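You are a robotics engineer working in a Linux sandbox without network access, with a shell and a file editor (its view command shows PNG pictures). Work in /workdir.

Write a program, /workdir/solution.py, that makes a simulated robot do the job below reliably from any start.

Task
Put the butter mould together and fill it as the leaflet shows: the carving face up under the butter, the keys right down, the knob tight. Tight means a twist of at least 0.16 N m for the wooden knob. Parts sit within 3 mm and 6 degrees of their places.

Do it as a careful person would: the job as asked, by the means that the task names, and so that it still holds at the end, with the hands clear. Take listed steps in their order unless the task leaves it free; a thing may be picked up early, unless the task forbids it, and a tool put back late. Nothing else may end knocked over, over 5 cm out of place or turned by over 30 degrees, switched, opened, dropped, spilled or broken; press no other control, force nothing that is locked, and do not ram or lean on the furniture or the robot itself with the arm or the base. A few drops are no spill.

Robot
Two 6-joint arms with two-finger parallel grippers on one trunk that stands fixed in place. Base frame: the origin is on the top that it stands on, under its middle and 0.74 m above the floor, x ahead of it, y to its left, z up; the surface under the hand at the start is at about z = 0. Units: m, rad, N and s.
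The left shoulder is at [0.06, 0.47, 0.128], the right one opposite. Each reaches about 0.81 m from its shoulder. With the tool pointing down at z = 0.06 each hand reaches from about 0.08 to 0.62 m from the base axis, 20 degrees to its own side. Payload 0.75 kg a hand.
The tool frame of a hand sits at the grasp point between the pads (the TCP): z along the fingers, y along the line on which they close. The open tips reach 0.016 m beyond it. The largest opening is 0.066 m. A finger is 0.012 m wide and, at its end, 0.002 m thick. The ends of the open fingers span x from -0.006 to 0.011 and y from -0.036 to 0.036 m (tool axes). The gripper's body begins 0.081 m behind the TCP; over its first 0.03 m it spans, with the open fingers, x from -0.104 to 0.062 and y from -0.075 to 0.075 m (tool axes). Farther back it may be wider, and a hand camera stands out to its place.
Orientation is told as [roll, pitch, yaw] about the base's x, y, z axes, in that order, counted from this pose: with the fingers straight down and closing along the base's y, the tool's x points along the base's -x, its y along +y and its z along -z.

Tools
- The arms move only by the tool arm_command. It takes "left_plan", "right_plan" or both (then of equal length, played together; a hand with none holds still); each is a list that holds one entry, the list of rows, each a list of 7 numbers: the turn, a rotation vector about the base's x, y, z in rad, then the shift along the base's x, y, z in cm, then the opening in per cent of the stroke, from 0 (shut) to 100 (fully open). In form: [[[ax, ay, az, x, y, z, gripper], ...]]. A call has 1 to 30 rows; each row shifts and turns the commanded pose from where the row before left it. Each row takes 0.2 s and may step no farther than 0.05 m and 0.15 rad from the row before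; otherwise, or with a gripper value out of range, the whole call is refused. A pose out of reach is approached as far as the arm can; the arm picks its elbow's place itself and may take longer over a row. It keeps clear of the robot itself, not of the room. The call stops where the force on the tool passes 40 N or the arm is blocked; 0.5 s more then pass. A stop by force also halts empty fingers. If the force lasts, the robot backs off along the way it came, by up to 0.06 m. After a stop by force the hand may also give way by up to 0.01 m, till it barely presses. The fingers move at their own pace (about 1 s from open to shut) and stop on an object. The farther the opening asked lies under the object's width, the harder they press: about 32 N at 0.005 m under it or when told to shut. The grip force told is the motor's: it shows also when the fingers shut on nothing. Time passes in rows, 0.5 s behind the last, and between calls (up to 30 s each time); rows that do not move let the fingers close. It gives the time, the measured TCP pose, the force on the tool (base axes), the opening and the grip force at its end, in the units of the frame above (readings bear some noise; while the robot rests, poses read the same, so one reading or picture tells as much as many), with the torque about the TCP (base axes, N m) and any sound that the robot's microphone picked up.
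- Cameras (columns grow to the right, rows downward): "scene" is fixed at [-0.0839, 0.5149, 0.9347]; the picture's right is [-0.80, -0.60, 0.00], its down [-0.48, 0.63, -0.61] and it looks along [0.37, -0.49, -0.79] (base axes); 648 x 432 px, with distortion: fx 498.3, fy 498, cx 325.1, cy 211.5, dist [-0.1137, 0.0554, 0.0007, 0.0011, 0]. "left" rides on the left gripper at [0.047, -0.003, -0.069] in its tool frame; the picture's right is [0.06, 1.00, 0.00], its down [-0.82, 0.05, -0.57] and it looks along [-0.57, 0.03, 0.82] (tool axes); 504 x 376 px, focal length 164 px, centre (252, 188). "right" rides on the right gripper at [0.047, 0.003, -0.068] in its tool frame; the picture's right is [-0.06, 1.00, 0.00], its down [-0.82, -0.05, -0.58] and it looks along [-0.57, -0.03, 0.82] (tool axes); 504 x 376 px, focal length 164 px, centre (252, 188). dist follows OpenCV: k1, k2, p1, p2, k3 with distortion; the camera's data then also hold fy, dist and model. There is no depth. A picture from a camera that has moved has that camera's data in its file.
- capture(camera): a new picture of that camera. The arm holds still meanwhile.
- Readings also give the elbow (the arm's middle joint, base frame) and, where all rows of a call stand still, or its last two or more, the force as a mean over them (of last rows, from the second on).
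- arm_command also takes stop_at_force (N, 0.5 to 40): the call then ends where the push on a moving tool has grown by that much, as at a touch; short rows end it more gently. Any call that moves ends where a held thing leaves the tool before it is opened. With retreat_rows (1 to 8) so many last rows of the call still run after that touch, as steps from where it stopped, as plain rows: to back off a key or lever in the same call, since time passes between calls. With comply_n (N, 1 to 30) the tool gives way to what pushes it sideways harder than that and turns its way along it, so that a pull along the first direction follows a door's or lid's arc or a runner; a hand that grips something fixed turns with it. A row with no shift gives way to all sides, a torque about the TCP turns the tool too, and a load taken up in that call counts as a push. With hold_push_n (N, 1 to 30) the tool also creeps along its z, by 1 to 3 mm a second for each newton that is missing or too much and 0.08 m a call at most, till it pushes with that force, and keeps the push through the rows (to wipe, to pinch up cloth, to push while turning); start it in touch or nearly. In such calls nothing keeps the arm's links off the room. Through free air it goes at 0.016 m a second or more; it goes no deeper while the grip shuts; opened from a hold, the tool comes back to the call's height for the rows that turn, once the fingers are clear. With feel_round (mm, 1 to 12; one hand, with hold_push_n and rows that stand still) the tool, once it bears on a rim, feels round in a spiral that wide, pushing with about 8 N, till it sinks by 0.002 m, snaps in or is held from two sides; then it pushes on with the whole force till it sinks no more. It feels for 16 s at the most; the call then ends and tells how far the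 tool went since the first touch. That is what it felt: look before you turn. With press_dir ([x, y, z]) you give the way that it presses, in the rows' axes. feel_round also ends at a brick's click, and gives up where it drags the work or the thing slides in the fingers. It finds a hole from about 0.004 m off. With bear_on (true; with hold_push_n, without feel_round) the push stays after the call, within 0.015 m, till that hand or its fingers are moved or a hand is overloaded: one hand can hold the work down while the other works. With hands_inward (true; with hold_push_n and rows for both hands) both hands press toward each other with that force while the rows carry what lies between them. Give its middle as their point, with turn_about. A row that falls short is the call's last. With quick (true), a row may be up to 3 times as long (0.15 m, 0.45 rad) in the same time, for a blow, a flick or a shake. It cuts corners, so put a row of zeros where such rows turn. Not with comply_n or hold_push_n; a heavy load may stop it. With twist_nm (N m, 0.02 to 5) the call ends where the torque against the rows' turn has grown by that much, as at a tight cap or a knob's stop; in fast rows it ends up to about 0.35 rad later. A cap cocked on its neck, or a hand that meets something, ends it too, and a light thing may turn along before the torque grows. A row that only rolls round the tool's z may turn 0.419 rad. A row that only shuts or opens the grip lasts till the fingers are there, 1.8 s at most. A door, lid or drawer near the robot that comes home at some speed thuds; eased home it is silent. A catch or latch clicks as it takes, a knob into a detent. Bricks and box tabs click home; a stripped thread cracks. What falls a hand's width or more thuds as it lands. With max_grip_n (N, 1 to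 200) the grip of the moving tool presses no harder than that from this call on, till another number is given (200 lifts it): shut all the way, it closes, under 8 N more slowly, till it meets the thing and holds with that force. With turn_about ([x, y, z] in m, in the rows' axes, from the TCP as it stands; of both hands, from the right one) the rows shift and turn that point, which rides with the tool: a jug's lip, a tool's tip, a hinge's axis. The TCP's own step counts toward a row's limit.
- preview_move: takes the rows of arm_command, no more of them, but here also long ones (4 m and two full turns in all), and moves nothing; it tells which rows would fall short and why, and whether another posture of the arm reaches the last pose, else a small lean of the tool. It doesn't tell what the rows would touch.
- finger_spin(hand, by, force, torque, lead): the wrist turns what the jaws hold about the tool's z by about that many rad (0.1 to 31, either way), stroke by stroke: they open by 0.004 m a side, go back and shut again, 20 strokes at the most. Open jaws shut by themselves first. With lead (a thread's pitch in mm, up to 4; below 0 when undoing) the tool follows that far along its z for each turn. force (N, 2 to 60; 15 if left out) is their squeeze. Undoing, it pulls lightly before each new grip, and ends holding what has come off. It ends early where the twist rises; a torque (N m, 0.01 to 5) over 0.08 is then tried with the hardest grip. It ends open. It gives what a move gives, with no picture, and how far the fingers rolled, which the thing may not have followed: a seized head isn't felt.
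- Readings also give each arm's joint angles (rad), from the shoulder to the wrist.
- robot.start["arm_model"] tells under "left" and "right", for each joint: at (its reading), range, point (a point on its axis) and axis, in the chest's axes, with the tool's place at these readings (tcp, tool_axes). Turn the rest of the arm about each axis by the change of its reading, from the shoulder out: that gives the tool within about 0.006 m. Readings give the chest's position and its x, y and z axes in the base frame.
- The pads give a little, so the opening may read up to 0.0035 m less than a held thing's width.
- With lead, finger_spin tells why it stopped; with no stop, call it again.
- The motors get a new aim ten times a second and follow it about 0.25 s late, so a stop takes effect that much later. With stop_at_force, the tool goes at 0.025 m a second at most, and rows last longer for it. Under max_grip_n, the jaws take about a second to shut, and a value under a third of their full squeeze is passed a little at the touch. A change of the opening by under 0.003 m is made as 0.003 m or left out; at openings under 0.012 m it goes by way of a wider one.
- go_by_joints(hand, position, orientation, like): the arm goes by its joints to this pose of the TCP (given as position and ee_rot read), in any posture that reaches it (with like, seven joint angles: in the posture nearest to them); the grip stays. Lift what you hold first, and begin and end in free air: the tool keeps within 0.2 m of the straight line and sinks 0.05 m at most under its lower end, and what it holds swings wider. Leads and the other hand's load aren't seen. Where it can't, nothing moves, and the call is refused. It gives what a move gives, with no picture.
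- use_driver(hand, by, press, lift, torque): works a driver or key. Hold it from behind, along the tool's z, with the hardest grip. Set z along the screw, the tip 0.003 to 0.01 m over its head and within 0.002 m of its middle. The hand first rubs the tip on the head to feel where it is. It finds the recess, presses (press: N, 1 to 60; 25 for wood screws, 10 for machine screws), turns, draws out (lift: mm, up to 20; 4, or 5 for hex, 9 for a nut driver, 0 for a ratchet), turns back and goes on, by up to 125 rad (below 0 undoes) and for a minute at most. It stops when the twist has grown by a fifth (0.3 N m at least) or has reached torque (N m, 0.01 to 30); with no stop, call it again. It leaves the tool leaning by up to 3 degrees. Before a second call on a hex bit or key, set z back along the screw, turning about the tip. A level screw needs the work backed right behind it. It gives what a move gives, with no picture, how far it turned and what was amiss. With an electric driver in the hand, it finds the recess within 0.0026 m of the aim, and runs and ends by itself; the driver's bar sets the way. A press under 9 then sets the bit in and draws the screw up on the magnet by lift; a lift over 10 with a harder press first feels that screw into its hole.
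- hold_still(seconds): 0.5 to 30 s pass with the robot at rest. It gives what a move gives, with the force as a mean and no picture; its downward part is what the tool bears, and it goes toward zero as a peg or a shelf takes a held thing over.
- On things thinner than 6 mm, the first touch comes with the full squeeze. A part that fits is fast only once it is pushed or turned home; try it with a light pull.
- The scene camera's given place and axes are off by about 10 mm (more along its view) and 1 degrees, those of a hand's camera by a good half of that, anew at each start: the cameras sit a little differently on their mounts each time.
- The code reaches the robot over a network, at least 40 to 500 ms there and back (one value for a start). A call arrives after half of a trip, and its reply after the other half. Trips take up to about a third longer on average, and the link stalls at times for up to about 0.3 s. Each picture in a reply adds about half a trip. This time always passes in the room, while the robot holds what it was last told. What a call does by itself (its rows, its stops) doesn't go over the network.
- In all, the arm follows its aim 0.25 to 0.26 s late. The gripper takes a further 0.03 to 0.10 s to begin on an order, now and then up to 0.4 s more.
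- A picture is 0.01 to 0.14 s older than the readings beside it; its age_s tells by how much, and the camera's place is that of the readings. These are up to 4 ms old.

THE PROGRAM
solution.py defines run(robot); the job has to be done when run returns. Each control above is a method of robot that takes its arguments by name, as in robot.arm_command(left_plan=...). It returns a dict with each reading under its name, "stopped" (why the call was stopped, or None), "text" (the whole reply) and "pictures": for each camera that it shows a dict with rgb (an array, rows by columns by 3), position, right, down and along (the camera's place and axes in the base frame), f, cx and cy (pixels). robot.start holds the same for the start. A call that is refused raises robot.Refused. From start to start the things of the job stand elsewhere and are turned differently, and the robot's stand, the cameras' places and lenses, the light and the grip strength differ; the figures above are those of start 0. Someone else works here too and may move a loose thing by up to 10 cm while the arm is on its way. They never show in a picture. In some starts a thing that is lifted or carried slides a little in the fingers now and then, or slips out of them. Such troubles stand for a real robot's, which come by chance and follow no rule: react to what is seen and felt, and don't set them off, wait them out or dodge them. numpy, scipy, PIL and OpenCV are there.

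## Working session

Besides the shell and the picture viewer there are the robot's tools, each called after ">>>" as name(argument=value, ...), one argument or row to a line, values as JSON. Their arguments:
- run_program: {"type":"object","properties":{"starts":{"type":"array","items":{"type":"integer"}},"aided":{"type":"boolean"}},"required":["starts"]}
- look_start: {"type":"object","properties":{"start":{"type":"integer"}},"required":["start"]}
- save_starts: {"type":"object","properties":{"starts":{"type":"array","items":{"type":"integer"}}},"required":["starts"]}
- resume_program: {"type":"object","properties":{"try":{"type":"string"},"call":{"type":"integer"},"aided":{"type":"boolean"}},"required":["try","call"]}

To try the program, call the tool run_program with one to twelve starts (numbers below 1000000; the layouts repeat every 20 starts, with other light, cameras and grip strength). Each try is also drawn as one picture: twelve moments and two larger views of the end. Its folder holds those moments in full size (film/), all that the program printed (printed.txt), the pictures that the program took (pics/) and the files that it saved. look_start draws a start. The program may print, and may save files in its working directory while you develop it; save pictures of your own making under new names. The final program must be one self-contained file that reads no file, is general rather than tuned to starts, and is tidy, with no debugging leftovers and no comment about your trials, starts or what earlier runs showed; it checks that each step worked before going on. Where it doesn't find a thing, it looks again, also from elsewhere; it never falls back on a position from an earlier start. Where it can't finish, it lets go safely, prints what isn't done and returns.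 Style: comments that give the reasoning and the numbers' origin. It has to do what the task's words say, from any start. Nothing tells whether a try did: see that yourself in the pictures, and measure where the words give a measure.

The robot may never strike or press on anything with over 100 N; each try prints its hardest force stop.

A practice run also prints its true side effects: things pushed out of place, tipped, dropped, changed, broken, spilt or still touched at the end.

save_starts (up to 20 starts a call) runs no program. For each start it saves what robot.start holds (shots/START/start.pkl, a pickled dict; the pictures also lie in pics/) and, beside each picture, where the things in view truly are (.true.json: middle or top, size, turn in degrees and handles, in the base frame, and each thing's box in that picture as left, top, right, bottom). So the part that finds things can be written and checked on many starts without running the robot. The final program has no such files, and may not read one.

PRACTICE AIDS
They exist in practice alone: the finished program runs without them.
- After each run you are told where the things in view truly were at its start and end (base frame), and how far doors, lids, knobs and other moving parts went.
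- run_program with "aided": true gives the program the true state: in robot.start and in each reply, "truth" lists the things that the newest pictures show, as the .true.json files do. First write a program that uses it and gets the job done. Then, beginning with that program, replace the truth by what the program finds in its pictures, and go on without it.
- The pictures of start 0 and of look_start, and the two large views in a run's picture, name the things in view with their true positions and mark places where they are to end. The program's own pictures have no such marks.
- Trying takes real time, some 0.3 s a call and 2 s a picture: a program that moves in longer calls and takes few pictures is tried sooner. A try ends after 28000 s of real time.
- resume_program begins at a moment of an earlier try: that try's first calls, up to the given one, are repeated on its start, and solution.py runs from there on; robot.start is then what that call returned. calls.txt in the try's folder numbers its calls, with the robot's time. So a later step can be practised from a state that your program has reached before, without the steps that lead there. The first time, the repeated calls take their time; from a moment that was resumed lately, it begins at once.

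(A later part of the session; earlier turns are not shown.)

```bash
cd /workdir && cat dev/g_bench.py
```

```text
# ---------------------------------------------------------------- where everything is

STANDING = spread([4, 4, 0.01], [0.01, 0.01, 3])  # a thing that stands flat at a known height
LYING = spread([5, 5, 3], [1.5, 1.5, 5])  # a loose thing, which may also rest on a tray's edge
# How far the parts of the mould may be from their seats.
SEATED = spread([0.5, 0.5, 0.2], [1, 0.7, 1])
PLAY = {BUTTER: spread([1.5, 1.5, 0.5], [0.5, 0.5, 2]), PRESSER: spread([0.6, 0.6, 0.5], [0.5, 0.5, 1]),
        KNOB: spread([1, 1, 2], [0.3, 0.3, 0.01])}
MATCH = 0.5  # right fits have a support of 0.6 to 0.9, wrong ones under 0.4
TRAY_TOP, PLINTH_TOP = 10 * MM, 22 * MM
# From these places a hand sees the plinth (the first two) and all of its own tray: how far ahead of
# the plinth and to the hand's own side of it, how high, and the tool's yaw and lean toward the middle.
OUTLOOKS = [(-0.02, 0.09, 0.21, 0, 20), (0, 0.10, 0.19, -90, 10), (0.025, 0.28, 0.19, -90, 0),
            (-0.065, 0.25, 0.20, 0, 0), (0.055, 0.23, 0.19, 0, 5), (0, 0.19, 0.19, 90, 10),
            (0.065, 0.42, 0.19, 0, 0), (0.025, 0.46, 0.19, -90, 0), (-0.065, 0.44, 0.20, 0, 0)]
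MIDDLE = np.array([0.33, 0, 0])  # of the space that both arms reach


def place(x, y, z, yaw=0.0):
    """A pose in the plinth's frame: mm from the middle of its top."""
    return pose(np.array([x, y, z]) * MM + PLINTH_TOP * Z, yaw=yaw)


def rests(shape):
    """The ways in which a loose part may rest: on a tray, the table or the plinth, an end board also flat."""
    levels = (TRAY_TOP, 0, PLINTH_TOP)
    flat = [pose((z + 9 * MM) * Z, rot(X * angle * DEG)) for z in levels[:2] for angle in (-90, 90)]
    return [pose(z * Z) for z in levels] + flat * (shape is END_BOARD)


def toppled(knob):
    """Poses on its side for a knob that seems to stand there: it then leans 67 degrees, its middle as high."""
    return [knob @ pose(KNOB.centre, rot(Z * heading * DEG) @ rot(X * 67 * DEG)) @ pose(-KNOB.centre)
            for heading in range(0, 360, 20)]


def accord(views, bodies, hiding):
    """Like support, but where little is to be seen, nothing speaks against the bodies."""
    sure = matches(views, bodies, hiding)
    return float((sure.sum() + 0.7 * 20) / (len(sure) + 20))


class Bench:
    """The things on the table, and the hands whose cameras keep track of them."""

    def __init__(self, robot):
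        self.left, self.right = self.hands = Hand(robot, "left"), Hand(robot, "right")
        self.hand = self.left  # the one at work
        self.bodies, self.lost = [], []  # the things whose places are known, and the others
        self.surveys, self.mapped = 0, False

    def add(self, shape, T, name):
        self.bodies.append(Body(shape, T, name))
        return self.bodies[-1]

    def lose(self, body):
        body.ride(None)
        body.seat = None
        self.bodies.remove(body)
        self.lost.append(body)

    def regain(self, body, T):
        body.T = T
        self.lost.remove(body)
        self.bodies.append(body)

    def others(self, *bodies):
        return [b for b in self.bodies if b not in bodies]

    def seated(self, *shapes):
        return [b for b in self.bodies if b.seat is not None and (b.shape in shapes or not shapes)]

    def on_plinth(self, body):
        return inv(self.plinth.T) @ body.T

    # ------------------------------------------------------------ getting about

    @property
    def ceiling(self):
        """How high things swing over the table: 25 mm above all that stands there."""
        tops = [b.corners[:, 2].max() for b in self.bodies if b.carrier not in self.hands]
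        return max(tops + [0.085]) + 0.025

    def park(self, hand):
        if not hand.parked:
            self.hand = hand
            hand.travel(pose([0.26, hand.sign * 0.47, 0.22], DOWN), self.ceiling)
            hand.parked = True

    def use(self, hand):
        """One arm works at a time, while the other waits out of its way."""
        self.park(self.right if hand is self.left else self.left)
        self.hand = hand

    def overlook(self, hand, point, distance, yaw=0.0):
        """Points the hand down at the point, leaning no more than its reach needs. Tells if it can."""
        axis = np.cross(unit((point - hand.chain.point[0]) * [1, 1, 0]), Z)
        for lean in range(0, 50, 5):
            R = rot(axis * lean * DEG) @ rot(Z * yaw) @ DOWN
            T = pose(point - distance * R[:, 2], R)
            q = hand.solve(T)
            if q is not None and q[2] > 0.7 and self.room(hand, T, STROKE, [self.leaflet, TRUNK]) > 0.01:
                self.use(hand)
                hand.opening = hand.opening if hand.load else STROKE
                hand.travel(T, self.ceiling, sink=False)
                return True
        return False

    @staticmethod
    def room(hand, T, opening, bodies):
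        """How far the gripper at T stays from the table and these bodies."""
        gripper = [*hand.fingers(T, opening), Body(PALM, T)]
        return min(min(a.corners[:, 2].min(), *[clearance(a, b) for b in bodies]) for a in gripper)

    def glance(self, hand, centre, outlook):
        ahead, aside, height, yaw, lean = outlook
        R = rot(X * -hand.sign * lean * DEG) @ rot(Z * hand.sign * yaw * DEG) @ DOWN
        self.use(hand)
        hand.opening = STROKE
        hand.travel(pose([centre[0] + ahead, centre[1] + hand.sign * aside, height], R), self.ceiling)
        return hand.capture()

    # ------------------------------------------------------------ mapping the table

    def register(self, hand, view, unsure=(), start=None):
        """Finds the view's true pose from the things that it shows, and lets the hand learn from it."""
        known = self.others(*unsure, hand.load)
        expected = hand.expect(view)[1]
        told, sigma = view.T, np.sqrt(np.diag(expected))
        reach = min(3 + 2.5 * view.f * (sigma[3:].max() + sigma[:3].max() / 0.2), 24)
        if start is None:
            guesses = scatter(told, expected, 5 * (reach > 12))
            view.score, doubt = best_fit(view, expected, [view], known, reach, unsure, guesses)
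        else:
            doubt = fit([view], known, {view: expected}, 4, unsure, {view: start})[view]
            view.score = support([view], known, unsure)
        if view.score < MATCH:
            view.T = told
            return False
        hand.learn(view, doubt)
        return True

    def find(self, shape, views, centre, radius, yaws, doubt=LYING):
        """The best match for a shape that runs into no known thing: its support and its pose."""
        def rate(T):
            body = Body(shape, T)
            fit(views, [body], {body: doubt}, 5, self.bodies)
            free = all(clearance(body, other) > -4 * MM for other in (*self.bodies, self.leaflet))
            return free * support(views, [body], self.bodies), body.T

        best = 0.0, pose(centre)
        for rest in rests(shape) if shape in NAMES else [pose()]:
            poses = likely_poses(shape, views, centre, radius, rest, yaws, 3, self.bodies)
            poses += toppled(poses[0]) if shape is KNOB else []
            best = max(best, *map(rate, poses), key=first)
            if best[0] > 0.7:
                break
        return best

    def locate(self, body, views, centre, radius):
        """Takes a lost part back among the known things if these views show it."""
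        views = [v for v in views if v.score >= MATCH]
        if views:
            yaws = [0.0] if body.shape is KNOB else np.arange(-90, 90, 4) * DEG
            body.score, T = self.find(body.shape, views, centre, radius, yaws)
            if body.score >= MATCH:
                self.regain(body, T)
        return body in self.bodies

    def spot_plinth(self, hand, view):
        """First fixes, made while the camera may lean 6 degrees more than told; the best comes first.

        Each has its support, the plinth's pose, the view, and the view's pose in the plinth's frame.
        """
        expected = hand.expect(view)[1]
        told, fixes, yaws = view.T, [], np.arange(-15, 16, 3) * DEG
        for roll, pitch in np.ndindex(3, 3):
            view.T = leaning = nudged(told, np.array([0, 0, 0, roll - 1, pitch - 1, 0]) * 4 * DEG)
            body = Body(PLINTH, likely_poses(PLINTH, [view], MIDDLE, 0.2, pose(), yaws, 1)[0])
            view.T = told
            fit([view], [body], {view: expected, body: STANDING * 10 ** 2}, 12, guess={view: leaning})
            seen_from = inv(body.T) @ view.T
            if all(norm(gap(seen_from, other[3])[:3]) > 3 * MM for other in fixes):
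                fixes.append((support([view], [body], few=60), body.T, view, seen_from))
        return sorted(fixes, key=lambda fix: -fix[0])

    def calibrate(self, hand, views, fixes):
        """Lets the hand learn from the fix that suits all views best: one may take a tray for the plinth."""
        before, tries = (hand.errors, hand.doubt), []
        for _, _, spotted_in, seen_from in fixes:
            hand.errors, hand.doubt = before[0], before[1].copy()
            self.register(hand, spotted_in, start=self.plinth.T @ seen_from)
            for view in views:
                self.register(hand, view)
            tries.append((support(views, self.bodies), hand.errors, hand.doubt))
        hand.errors, hand.doubt = max(tries, key=first)[1:]

    def survey(self):
        """Finds the plinth roughly, then has each hand look over its half of the table."""
        self.bodies, self.lost = [], []
        aside = [0, 0.03, -0.03][self.surveys % 3] * (X + Y)  # a new survey looks from elsewhere
        self.surveys += 1
        for hand in self.hands:
            hand.forget()
            hand.sync()
            self.park(hand)
        for scout, outlook in itertools.product(self.hands, OUTLOOKS[:3]):
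            score, T = self.spot_plinth(scout, self.glance(scout, MIDDLE + aside, outlook))[0][:2]
            if score > 0.57:
                break
        else:
            raise Trouble("the plinth was not found")
        self.map_table({hand: [self.glance(hand, T[:3, 3] + aside / 2, outlook) for outlook in OUTLOOKS]
                        for hand in sorted(self.hands, key=lambda h: h is not scout)})

    def map_table(self, views):
        fixes = {}
        for hand in self.hands:
            hand.find_mount(views[hand])
            for view in views[hand]:
                hand.mask(view)
            fixes[hand] = [fix for view in views[hand][:3] for fix in self.spot_plinth(hand, view)[:2]]
        first_doubt = {hand: hand.doubt.copy() for hand in self.hands}
        best = max(fixes[self.left] + fixes[self.right], key=first)
        self.plinth = self.add(PLINTH, best[1], "plinth")
        self.leaflet = Body(LEAFLET, self.plinth.T @ pose(0.2 * X), "leaflet")
        for hand in self.hands:
            self.calibrate(hand, views[hand][:5], fixes[hand])
        trays = {}
        for hand, shape in zip(self.hands, (MOULD_TRAY, BUTTER_TRAY)):
            good = [v for v in views[hand][:5] if self.register(hand, v)]
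            yaws = yaw_of(self.plinth.T) + np.arange(-10, 11) * DEG
            score, T = self.find(shape, good, apply(self.plinth.T, hand.sign * 0.3 * Y), 0.1, yaws, STANDING)
            if score < 0.4:
                raise Trouble(f"the {hand.side} tray was not found")
            trays[hand] = self.add(shape, T, "tray")
        for hand, shape, spots in ((self.left, SIDE_BOARD, RAILS), (self.right, KEY, HOLDERS)):
            for spot in spots:
                self.add(shape, trays[hand].T @ pose(np.r_[spot, 10] * MM), NAMES[shape])
        self.adjust(views)
        for hand, shapes in zip(self.hands, ((END_BOARD, END_BOARD, BLOCK), (BUTTER, PRESSER, KNOB))):
            for shape in shapes:
                self.lost.append(Body(shape, trays[hand].T, NAMES[shape]))
                self.locate(self.lost[-1], views[hand], trays[hand].T[:3, 3], 0.26)
            # The same pictures serve again, so what they have taught must not count twice.
            hand.doubt = first_doubt[hand]
        good = self.adjust(views)
        if len(good) < len(OUTLOOKS) * 1.5:
            raise Trouble("the pictures of the table do not agree")
        for body in self.bodies:
            body.score = support(good, [body], self.others(body))
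        fit(good, [self.leaflet], {self.leaflet: spread([10, 20, 0.01], [0.01, 0.01, 2])}, 16, self.bodies)
        self.mapped = True

    def adjust(self, views):
        """Fits all views and things together, and returns the views that match."""
        good = [view for hand in self.hands for view in views[hand] if self.register(hand, view)]
        free = {**{v: spread(1, 0.3) for v in good}, **{b: STANDING for b in self.others(self.plinth)}}
        fit(good, self.bodies, free, 4)
        return good

    def search(self, body, seat):
        """Looks for a lost part: round the place where it last was, in its seat, then all over the table."""
        last = body.T[:3, 3] * [1, 1, 0]
        hands = sorted((h for h in self.hands if not h.load), key=lambda h: norm(last - h.chain.point[0]))
        views = [self.look(h) for h in hands[:1] for yaw in (0, -90, 90) if self.overlook(h, last, 0.18, yaw * DEG)]
        if self.locate(body, views, last, 0.13):
            return
        if norm((self.plinth.T @ seat - body.T)[:2, 3]) < 0.1 and self.has_dropped_in(hands[0], body, seat):
            return
        for hand in hands:
            views = [self.glance(hand, self.plinth.T[:3, 3], outlook) for outlook in OUTLOOKS]
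            for view in views:
                self.register(hand, view)
            if self.locate(body, views, apply(self.plinth.T, hand.sign * 0.27 * Y), 0.3):
                return
        raise Trouble(f"the {body.name} was not found")

    def has_dropped_in(self, hand, body, seat):
        """Takes a lost part back if it is clearly seen in its seat, or next to that."""
        views = self.inspect(hand, (0, -90, 90))
        body.ride(self.plinth)
        self.regain(body, self.plinth.T @ seat)
        body.seat = seat
        fit(views, [body], {body: PLAY.get(body.shape, SEATED)}, 4, self.others(body))
        with contextlib.suppress(Trouble):
            self.confirm(views, body)
        if body in self.bodies and support(views, [body], self.others(body)) < 0.55:
            self.lose(body)
        return body in self.bodies

    # ------------------------------------------------------------ keeping track

    def look(self, hand, unsure=()):
        """Takes a picture and updates the poses of the hand and its load; the unsure bodies may have moved."""
        view = hand.capture()
        hand.mask(view, hand.load)
        self.register(hand, view, unsure)
        hand.trust(view)
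        if hand.load:
            self.check_hold(hand, view)
            hand.mask(view, hand.load)
        return view

    def check_hold(self, hand, view):
        """Finds how the load lies in the fingers. A picture tells little along its line of sight, so the
        load is given only the freedom that it has: it shifts as it is taken, slides down as it is
        carried, and pivots about the fingertips at a touch.
        """
        load, mould = hand.load, self.seated()
        held, tips = load.T, apply(hand.T, TIP)
        axes = np.c_[held[:3, 0], np.cross(Z, held[:3, 0]), Z]
        hand.mask(view)
        behind, sure = evidence([view], [self.plinth, *mould], self.others(load, self.plinth, *mould))

        def judge(*scene):
            """The load cannot hide a clear edge of the mould, nor lie beside the fingers."""
            own, hidden = matches(*scene), np.maximum(2 * sure[load.hides(view.T[:3, 3], behind)] - 1, 0)
            return (own.sum() - hidden.sum()) / (len(own) + 10) - (load.depth(tips[None])[0] < -2 * MM)

        def attempt(shift, turn, slides=(), pivots=()):
            turns = [axes[:, 0] * angle for angle in pivots]
            if load.shape is KNOB:  # its outline is the same however it leans
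                turn, turns = 0.01, []
            elif load.shape is PRESSER:  # it may also turn about its round boss
                turn, turns = [*turn[:2], 2], turns + [Z * angle for angle in (-10, -5, 5, 10)]
            guesses = [shifted(held, -z * MM * Z) for z in slides]
            guesses += [pose(tips, rot(t * DEG)) @ pose(-tips) @ held for t in turns]
            load.T, doubt = held, spread(shift, turn, axes, tips - held[:3, 3])
            return best_fit(load, doubt, [view], [load], 6, mould, guesses, judge)[0], load.T

        before = judge([view], [load], mould)
        if load.grounded:
            score, T = attempt([0.4, 0.7, 0.01], [0.01, 0.01, 0.7])
        elif load.fresh:
            score, T = attempt([0.4, 1, 2], [2, 0.5, 0.5], (4, 8))
        elif min(clearance(load, body) for body in (self.plinth, *mould)) < 3 * MM:
            score, T = attempt([0.1, 0.15, 2], [2, 0.15, 0.15], [-4], (-8, -4, 4, 8))
        else:
            score, T = attempt([0.1, 0.15, 3], [0.3, 0.15, 0.15], (4, 8))
        if score < min(load.score - 0.12, 0.55) and not load.grounded:
            wide = attempt([0.1, 2, 4], [5, 0.15, 0.15], (-4, 12, 16), range(-36, 37, 8))
            if wide[0] > score + 0.15:
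                score, T = wide
        # What the picture shows poorly would wander if every fit were taken; a true shift gains over 0.03 a mm.
        jump = np.linalg.norm(apply(T, load.shape.corners) - apply(held, load.shape.corners), axis=1).max() / MM
        margin = 0.02 if load.fresh else np.clip(0.027 * jump, 0.02, 0.25)
        load.score, load.T = (score, T) if score > before + margin else (before, held)
        load.fresh = False

    def check_loose(self, hand, body, doubt):
        """Looks at a part that lies loose, and gives it up for lost if it is not as it was."""
        view, others = self.look(hand, [body]), self.others(body)
        usual, body.score = body.score, best_fit(body, doubt, [view], [body], 6, others)[0]
        if body.score < min(0.65 * usual, 0.55):
            self.lose(body)
            raise Trouble(f"the {body.name} is not where it was")

    def watch(self, hand):
        """A look at the mould. Its parts have some play, and a push may have slid all of it."""
        parts = self.seated()
        view = self.look(hand)
        mould = [self.plinth, *(b for b in parts if b.shape in (END_BOARD, SIDE_BOARD))]
        rest = self.others(*mould, hand.load)
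        before, score = self.plinth.T, accord([view], mould, rest)
        if score < MATCH:
            doubt = STANDING * 2 ** 2
            if best_fit(self.plinth, doubt, [view], mould, 8, rest, scatter(before, doubt, 12))[0] < score + 0.1:
                self.plinth.T = before
        last = {b: b.T for b in parts}
        for body in parts:
            body.local = body.seat
        free = {view: spread(0.7, 0.2), self.plinth: spread([1, 1, 0.01], [0.01, 0.01, 0.3]),
                **{b: PLAY.get(b.shape, SEATED) for b in parts}}
        fit([view], self.others(hand.load), free, 4, guess=last)
        hand.trust(view)
        view.ride(self.plinth)  # so that it still suits the mould after later fits
        self.plinth.score = accord([view], mould, rest)
        if self.plinth.score < 0.35:
            raise Trouble("the mould is not as it was")
        return view

    def inspect(self, hand, yaws=(0,)):
        """Looks at the mould from above; at a yaw of 0 its length lies across the picture."""
        above = (self.plinth.T @ place(-5, 0, 80))[:3, 3]
        return [self.watch(hand) for yaw in yaws if self.overlook(hand, above, 0.06, yaw * DEG)]

    def confirm(self, views, body):
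        """Checks that a part is in its seat: if it looks doubtful, whether another pose suits better."""
        others, home = self.others(body), self.plinth.T @ body.seat
        body.score = accord(views, [body], others)
        if body.score > 0.65:
            return
        probe, mould = Body(body.shape, body.T), [b for b in self.seated() if b is not body]
        overlap = {b: min(clearance(body, b), 0) - 2 * MM for b in others}

        def tally(*_):
            """Counts for the whole mould, since the part hides some of it. A third of all points match by chance."""
            if any(clearance(probe, b) < overlap[b] for b in others):
                return -np.inf
            return (matches(views, [probe, *mould], self.others(body, *mould)) - 0.5).sum()

        seated, count = tally(), len(matches(views, [body], others))
        doubt = spread([4, 4, 6], [12, 4, 4], home[:3, :3], home[:3, :3] @ body.shape.centre)
        guesses = [shifted(T, 8 * MM * Z) for T in scatter(home, doubt, 16)]
        gain = best_fit(probe, doubt, views, [probe], 6, others, guesses, tally)[0] - seated
        off = norm(apply(probe.T, body.shape.centre) - apply(home, body.shape.centre))
        score = support(views, [probe], others)
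        if gain > 0.1 * count + 6 and off > 3.5 * MM and score >= MATCH:
            body.T, body.seat, body.score = probe.T, None, score
            raise Trouble(f"the {body.name} is not in its seat")
        if body.score < 0.4:
            self.lose(body)
            raise Trouble(f"the {body.name} is not to be seen in the mould")
```

```bash
cd /workdir && cat dev/g_hand.py dev/g_models.py
```

```text
# ---------------------------------------------------------------- the arms

class Trouble(Exception):
    """A step has not worked."""


class Hand:
    """An arm with its gripper and camera. Its methods take true poses, not those that the robot tells.

    The told ones are off by several mm and degrees. Offsets of the six joints, of the arm's base and
    of the camera on its mount explain that to about 0.3 mm; they are learnt from every picture.
    """
    JOINT_DOUBT = np.diag(np.r_[np.array([2, 1, 1, 3, 2.5, 1.5]) * DEG, np.array([12, 12, 5]) * MM] ** 2)

    def __init__(self, robot, side):
        self.robot, self.side = robot, side
        self.sign = 1 if side == "left" else -1
        self.chain = Chain(robot.start, side)
        self.opening, self.parked = STROKE, False
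        self.load, self.span = None, 0.0  # what it holds, and the width at which it took that
        self._read(robot.start)
        self.aim = self.q
        # The camera's told pose in the tool's frame, and what each picture gave for it.
        self.lens = inv(self.chain.forward(self.q)[0]) @ View(robot.start["pictures"][side]).told
        self.lenses = [self.lens]
        self.forget()

    def forget(self):
        self.errors = np.zeros(15)  # joints, base, mount
        self.doubt = block_diag(self.JOINT_DOUBT, spread(8, 0.8))
        self.leftover = np.zeros(6)  # what the newest picture showed beyond the errors

    # ------------------------------------------------------------ where the hand is

    def _read(self, reply):
        told = pose(reply[self.side + "_position"],
                    Rotation.from_euler("xyz", reply[self.side + "_ee_rot"]).as_matrix() @ DOWN)
        # The joints' own readings are rounded more coarsely than the pose.
        self.q = self._joints(told, np.array(reply[self.side + "_joint angles"])[Chain.USED])
        self.width = reply[self.side + "_grip_width"]
        self.twist = -float(told[:3, 2] @ reply[self.side + "_wrist_torque"])  # against a clockwise turn

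    def _joints(self, told, near):
        q = self.chain.inverse(told, near)
        return near if q is None else q

    def tool(self, q):
        return shifted(self.chain.forward(q + self.errors[:6])[0], self.errors[6:9])

    @property
    def T(self):
        return nudged(self.tool(self.q), self.leftover)

    @property
    def mount(self):
        """The camera's true pose in the tool's frame."""
        return nudged(self.lens, self.errors[9:])

    @property
    def grasp(self):
        """The tool's pose in its load's frame."""
        return inv(self.load.local)

    def solve(self, T, near=None):
        """The joint readings at which the tool is at T, or None if the arm cannot work there."""
        target = shifted(nudged(T, -self.leftover), -self.errors[6:9])
        if near is None:
            out = target[:3, 3] - 0.2 * target[:3, 2] - self.chain.point[1]
            heading = np.arctan2(out[1], out[0])
            near = np.array([heading * self.chain.axis[0, 2], 0.2, 1.3, 0, 1.5, 0])
            twist = (inv(self.chain.forward(near)[0]) @ target)[:2, 0]
            near[5] = np.arctan2(twist[1], twist[0]) * np.sign(self.chain.axis[5] @ self.chain.tool[:3, 2])
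        q = self.chain.inverse(target, near + self.errors[:6])
        if q is None:
            return None
        q = wrap(q - self.errors[:6])
        inside = np.all((q > self.chain.range[:, 0] + 0.03) & (q < self.chain.range[:, 1] - 0.03))
        # With the elbow or the wrist almost straight, small steps need large turns of the joints.
        return q if inside and q[2] > 0.1 and q[4] > 0.1 else None

    def reach(self, T, near=None):
        q = self.solve(T, near)
        if q is None:
            raise Trouble(f"the {self.side} arm cannot reach {T[:3, 3].round(2)}")
        return q

    # ------------------------------------------------------------ moving

    def _call(self, control, **arguments):
        try:
            return getattr(self.robot, control)(**arguments)
        except self.robot.Refused as refusal:
            raise Trouble(f"the robot refused a call: {refusal}") from refusal

    def _send(self, rows, **options):
        rows = [[*map(float, row), float(100 * self.opening / STROKE)] for row in rows]
        for i in range(0, len(rows), 30):
            reply = self._call("arm_command", **{self.side + "_plan": [rows[i:i + 30]]}, **options)
            self._read(reply)
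            if reply["stopped"]:
                self.aim = self.q
                raise Trouble(f"the {self.side} arm was {reply['stopped']}")
        if self.load and self.width < self.span - 4 * MM:
            raise Trouble(f"the {self.load.name} has slipped out")

    def _lead(self, q, way):
        """How far the joints' aims must be ahead for them to get to q, moving that way (-1 to 1).

        Weight makes them sag and friction holds them back, the shoulder the more the farther the arm
        reaches out. The numbers (mrad) come from driving each joint to and fro in eight postures.
        """
        reach = -self.chain.forward(q)[1][2, 1]
        sag = np.array([2, -48 * reach, -4.5, 0.5, -3, 2])
        play = np.array([2, 5 + 27 * reach, 6.5, 3, 5, 2])
        return (sag + play * way) * 1e-3

    def _steer(self, aims, rest):
        """Gives the joints one aim after another. The rows of rest let the soft arm catch up."""
        rows = []
        for aim in aims:
            step = gap(self.chain.forward(aim)[0], self.chain.forward(self.aim)[0])
            parts = int(max(norm(step[:3]) / 0.048, norm(step[3:]) / 0.145)) + 1
            rows += [np.r_[step[3:], 100 * step[:3]] / parts] * parts
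            self.aim = aim
        self.parked = False
        self._send(rows + [np.zeros(6)] * rest)

    def _follow(self, path, rest=3):
        aims, behind = [], self.q
        for q in path:
            way = np.clip((q - behind) / 0.004, -1, 1)
            behind = q - 0.004 * way
            aims.append(q + self._lead(q, way))
        self._steer(aims, rest)

    def relax(self):
        """Takes the push off, slowly, so that the arm does not spring on when it lets go."""
        self._steer(np.linspace(self.aim, self.q + self._lead(self.q, 0), 6)[1:], 0)

    def sync(self):
        """Gives the arm an aim outright, in free air: rows only add to its aim, which it never tells."""
        aim = self.q + self._lead(self.q, 0)
        T = self.chain.forward(aim)[0]
        turn = Rotation.from_matrix(T[:3, :3] @ DOWN).as_euler("xyz")
        self._read(self._call("go_by_joints", hand=self.side, position=T[:3, 3].tolist(),
                              orientation=turn.tolist(), like=np.insert(aim, 2, 0).tolist()))
        self.aim = aim

    def _raised(self, q, height):
        """q with the shoulder lifted till gripper and load are that high; this never leaves the reach."""
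        low = [*self.fingers(np.eye(4), self.opening, FINGERTIPS), Body(PALM, np.eye(4))]
        low += [Body(self.load.shape, self.load.local)] if self.load else []
        q, points = q.copy(), np.vstack([body.corners for body in low])
        for _ in range(3):
            q[1] += max(height - apply(self.tool(q), points)[:, 2].min(), 0) / self.chain.forward(q)[1][2, 1]
        return q

    def travel(self, T, height, sink=True):
        """Rises to height, swings over joint by joint and sinks to T; the way up from both must be clear."""
        goal = self.reach(T)
        stops = [self.q, self._raised(self.q, height), self._raised(goal, height), goal][:3 + sink]
        path = []
        for leg, (a, b) in enumerate(zip(stops, stops[1:])):
            count = int(max(norm(gap(self.tool(a), self.tool(b))[:3]) / 0.025, np.abs(b - a).max() / 0.11)) + 2
            for share in (1 - np.cos(np.pi * np.arange(1, count + 1) / count)) / 2:
                if norm(b - a) > 1e-3:
                    q = a + share * (b - a)
                    path.append(self._raised(q, height) if leg == 1 else q)
        self._follow(path)

    def move(self, *poses, pace=0.008):
        """Goes straight from pose to pose, by about pace in each row; it ends within 1 to 2 mm."""
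        path, here = [self.q], self.T
        for T in poses:
            step = gap(T, here)
            count = int(max(norm(step[:3]) / pace, norm(step[3:]) * 0.1 / pace)) + 1
            for i in range(count):
                path.append(self.reach(nudged(here, step * (i + 1) / count), path[-1]))
            here = T
        self._follow(path[1:], rest=2)

    def grip(self, opening, **options):
        self.opening = min(opening, STROKE)
        self._send([np.zeros(6)] * 2, **options)

    def take(self, body, force):
        self.grip(0, max_grip_n=force)
        body.ride(self)
        body.local[1, 3] = 0  # the fingers have centred it
        self.load, self.span = body, self.width

    def hand_off(self, carrier=None):
        """Counts the load as resting on the carrier, or else on the table, and returns it."""
        body, self.load = self.load, None
        body.ride(carrier)
        return body

    # ------------------------------------------------------------ seeing

    @staticmethod
    def fingers(T, width, shapes=FINGERS):
        return [Body(shape, T @ pose(Y * s * width / 2)) for s, shape in zip((-1, 1), shapes)]

    def capture(self):
        view = View(self._call("capture", camera=self.side)["pictures"][self.side])
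        self.lenses.append(inv(self.chain.forward(self.q)[0]) @ view.told)
        self.lens = nudged(self.lens, np.median([gap(T, self.lens) for T in self.lenses], axis=0))
        # The arm creeps on after a move, so the picture's own pose is the newer reading.
        view.q = self.q = self._joints(view.told @ inv(self.lens), self.q)
        view.T, view.width = self.T @ self.mount, self.width
        self.mask(view)
        return view

    def mask(self, view, load=None):
        """Marks where the fingers and this load of theirs hide the room."""
        tool = view.T @ inv(self.mount)
        held = [Body(load.shape, tool @ load.local)] if load else []
        view.blind = view.covered(self.fingers(tool, view.width) + held)
        view.blind[318:] = True  # the fingers' carriage

    def find_mount(self, views):
        """Finds how the camera sits, from where it sees the open fingers."""
        # The room changes from picture to picture, so the brightest of each pixel leaves only them dark.
        grey = np.dstack([np.sort([v.rgb.mean(2) for v in views], axis=0)[-2]] * 3)
        view, doubt = copy.copy(views[0]), self.doubt[9:, 9:]
        view.T, tips = self.lens, self.fingers(np.eye(4), view.width, FINGERTIPS)
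        # At first all dark greys count as one, or the fingers' cut-outs could be taken for their outline.
        view.load(grey.clip(70, 110))
        best_fit(view, doubt, [view], tips, 32, guesses=scatter(view.T, doubt, 24))
        view.load(grey.clip(0, 110))
        rough, view.T = view.T, self.lens
        doubt = fit([view], tips, {view: doubt}, 3, guess={view: rough})[view]
        self.errors[9:], self.doubt[9:, 9:] = gap(view.T, self.lens), doubt + spread(0.4, 0.15)

    def expect(self, view):
        """Puts the view where the errors say it is. Returns how it depends on them, and its covariance."""
        tool, J = self.chain.forward(view.q + self.errors[:6])
        view.T = shifted(tool, self.errors[6:9]) @ self.mount
        J[:3] += np.cross(J[3:].T, tool[:3, :3] @ self.mount[:3, 3]).T
        H = np.c_[J, np.eye(6, 3), np.kron(np.eye(2), tool[:3, :3])]
        return H, H @ self.doubt @ H.T + spread(0.5, 0.15)

    def learn(self, view, doubt):
        """Corrects the errors by the view's fitted pose, which has this covariance (a Kalman step)."""
        seen, mount = view.T, self.mount
        H, expected = self.expect(view)
        gain = self.doubt @ H.T @ np.linalg.inv(expected)
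        self.errors = self.errors + gain @ gap(seen, view.T)
        self.doubt = self.doubt - gain @ (expected - doubt) @ gain.T
        # The errors drift with posture and load, so old pictures must slowly lose their say.
        self.doubt[:9, :9] += self.JOINT_DOUBT * 0.015 ** 2
        if self.load:  # it stays where the camera has seen it
            self.load.local = self.mount @ inv(mount) @ self.load.local
        view.T = seen
        self.trust(view)

    def trust(self, view):
        """Takes the view's fitted pose as the truth for the moves that follow."""
        self.leftover = gap(view.T @ inv(self.mount), self.tool(view.q))


# ---------------------------------------------------------------- the kit
# Sizes in mm, measured in close pictures. Each part's origin is the middle of its underside,
# and its axes are those that it has in the finished mould, whose length runs along y.

SLOT_Y = 59.0
PLINTH = Shape(box(90, 110, (0, 22)),
               marks=[e for s in (-1, 1) for e in rectangle(28.6, (s * SLOT_Y - 9.6, s * SLOT_Y + 9.6), 22)])


def _end_board():
    pieces = [box(28, 9, (0, 70))]
    for s in (-1, 1):
        z = (29, 50)
        pieces += [box((s * 28, s * 39), 9, z), box((s * 55, s * 64), 9, z),
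                   box((s * 39, s * 55), (4, 9), z), box((s * 39, s * 55), (-9, -4), z)]
    return Shape(*pieces)


def _side_board():
    pieces = [box(6, 90, (0, 20)), box(6, 90, (43, 62)), box(6, 49.4, (20, 43))]
    return Shape(*pieces, *[box(6, (s * 68.6, s * 90), (20, 43)) for s in (-1, 1)])


END_BOARD, SIDE_BOARD = _end_board(), _side_board()
KEY = Shape(slab([(-7.2, 0), (0, 0), (3.5, 8.5), (3.5, 34.5), (-9.5, 34.5), (-9.5, 8.5)], 3.25),
            slab([(-9.5, 34.5), (9.5, 34.5), (9.5, 66.5), (8, 70), (4, 72), (-9.5, 72)], 3.25))
# The carving is a flower between two sprays of leaves; the block matches well only with that face up.
_PETALS = [oval(11.55 * np.cos(a * DEG), 11.55 * np.sin(a * DEG), 12, 7.5, 2.7, a) for a in range(0, 360, 45)]
_LEAVES = [oval(s * 5.55, e * y, 12, 5.75, 2.1, s * e * 50)
           for s in (-1, 1) for e in (-1, 1) for y in (26.15, 33.2, 40.2)]
BLOCK = Shape(box(27.3, 49.4, (0, 12)), marks=[side for cut in _PETALS + _LEAVES for side in cut])
BUTTER = Shape(rounded(25.5, 48, 5.5, [(5.5, 0), (1.6, 1.6), (0, 5.5), (0, 32.5), (1.6, 36.4), (5.5, 38)]))
PRESSER = Shape(box(27, 49, (0, 12)), turned([(11, 12), (11, 32)]), turned([(3.6, 32), (3.6, 43.3)], 12))
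KNOB = Shape(turned([(10.8, 0), (10.8, 8)]),
             turned([(10.8, 8), (17, 15), (17.9, 17), (17.9, 29), (16.9, 31), (14.8, 32.2), (7, 33)]))
NAMES = {END_BOARD: "end board", BLOCK: "carved block", SIDE_BOARD: "side board", KEY: "key",
         BUTTER: "butter", PRESSER: "presser", KNOB: "knob"}
# One tray holds the side boards between rails; the other has holders for the keys and a sheet of paper.
RAILS = [(-100, 70), (-15, 70)]
HOLDERS = [(-112.3, y) for y in (125.1, 65.1, 5.1, -54.9)]
_TRAY = rounded(165, 175, 10, [(0, 0), (0, 10)])
MOULD_TRAY = Shape(_TRAY, *[box((x + s * 6.5, x + s * 13), (y - 40, y + 40), (10, 22))
                            for x, y in RAILS for s in (-1, 1)])
BUTTER_TRAY = Shape(_TRAY, *[box((x - 15.2, x + 8.7), (y - 9.7, y + 9.7), (10, 32)) for x, y in HOLDERS],
                    marks=rectangle((-40, 45.7), (24.4, 150.5), 10))
LEAFLET = Shape(slab([(0, 0), (124, 265), (193, 0)], 210))
TRUNK = Body(Shape(turned([(55, 0), (55, 500)], 12)), np.eye(4))  # the robot's own post and its foot


# The gripper, in the tool's axes. The fingers were measured in the hands' pictures, with y counted
# from their gripping faces; they lean inward and touch a thing only with the last few mm.
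TIP = np.array([3.2, 0, 16.3]) * MM  # between the middles of the fingers' ends
STROKE = 66 * MM


def _fingers(*pieces):
    return [Shape(*[np.vstack(p) * [1, s, 1] for p in pieces]) for s in (-1, 1)]


_END = box((-1.7, 8.2), (0, 1.55), (16.3, 16.3))
FINGERTIPS = _fingers([_END, box((-18.3, 17.4), (4.5, 22.1), (-30, -30))])
FINGERS = _fingers([_END, box((-29, 23.4), (7.5, 35.4), (-60, -60))],
                   [box((-22, 21), (6, 27), (-40, -40)), box((-29, 26), (7, 45), (-47, -80))])
# The gripper's body as the robot's description gives it, and a 42 mm housing behind the camera's lens.
PALM = Shape(box((-104, 62), 75, (-160, -81)),
             slab([(64, -57), (30, -81), (43, -100), (77, -76)], 24))
```

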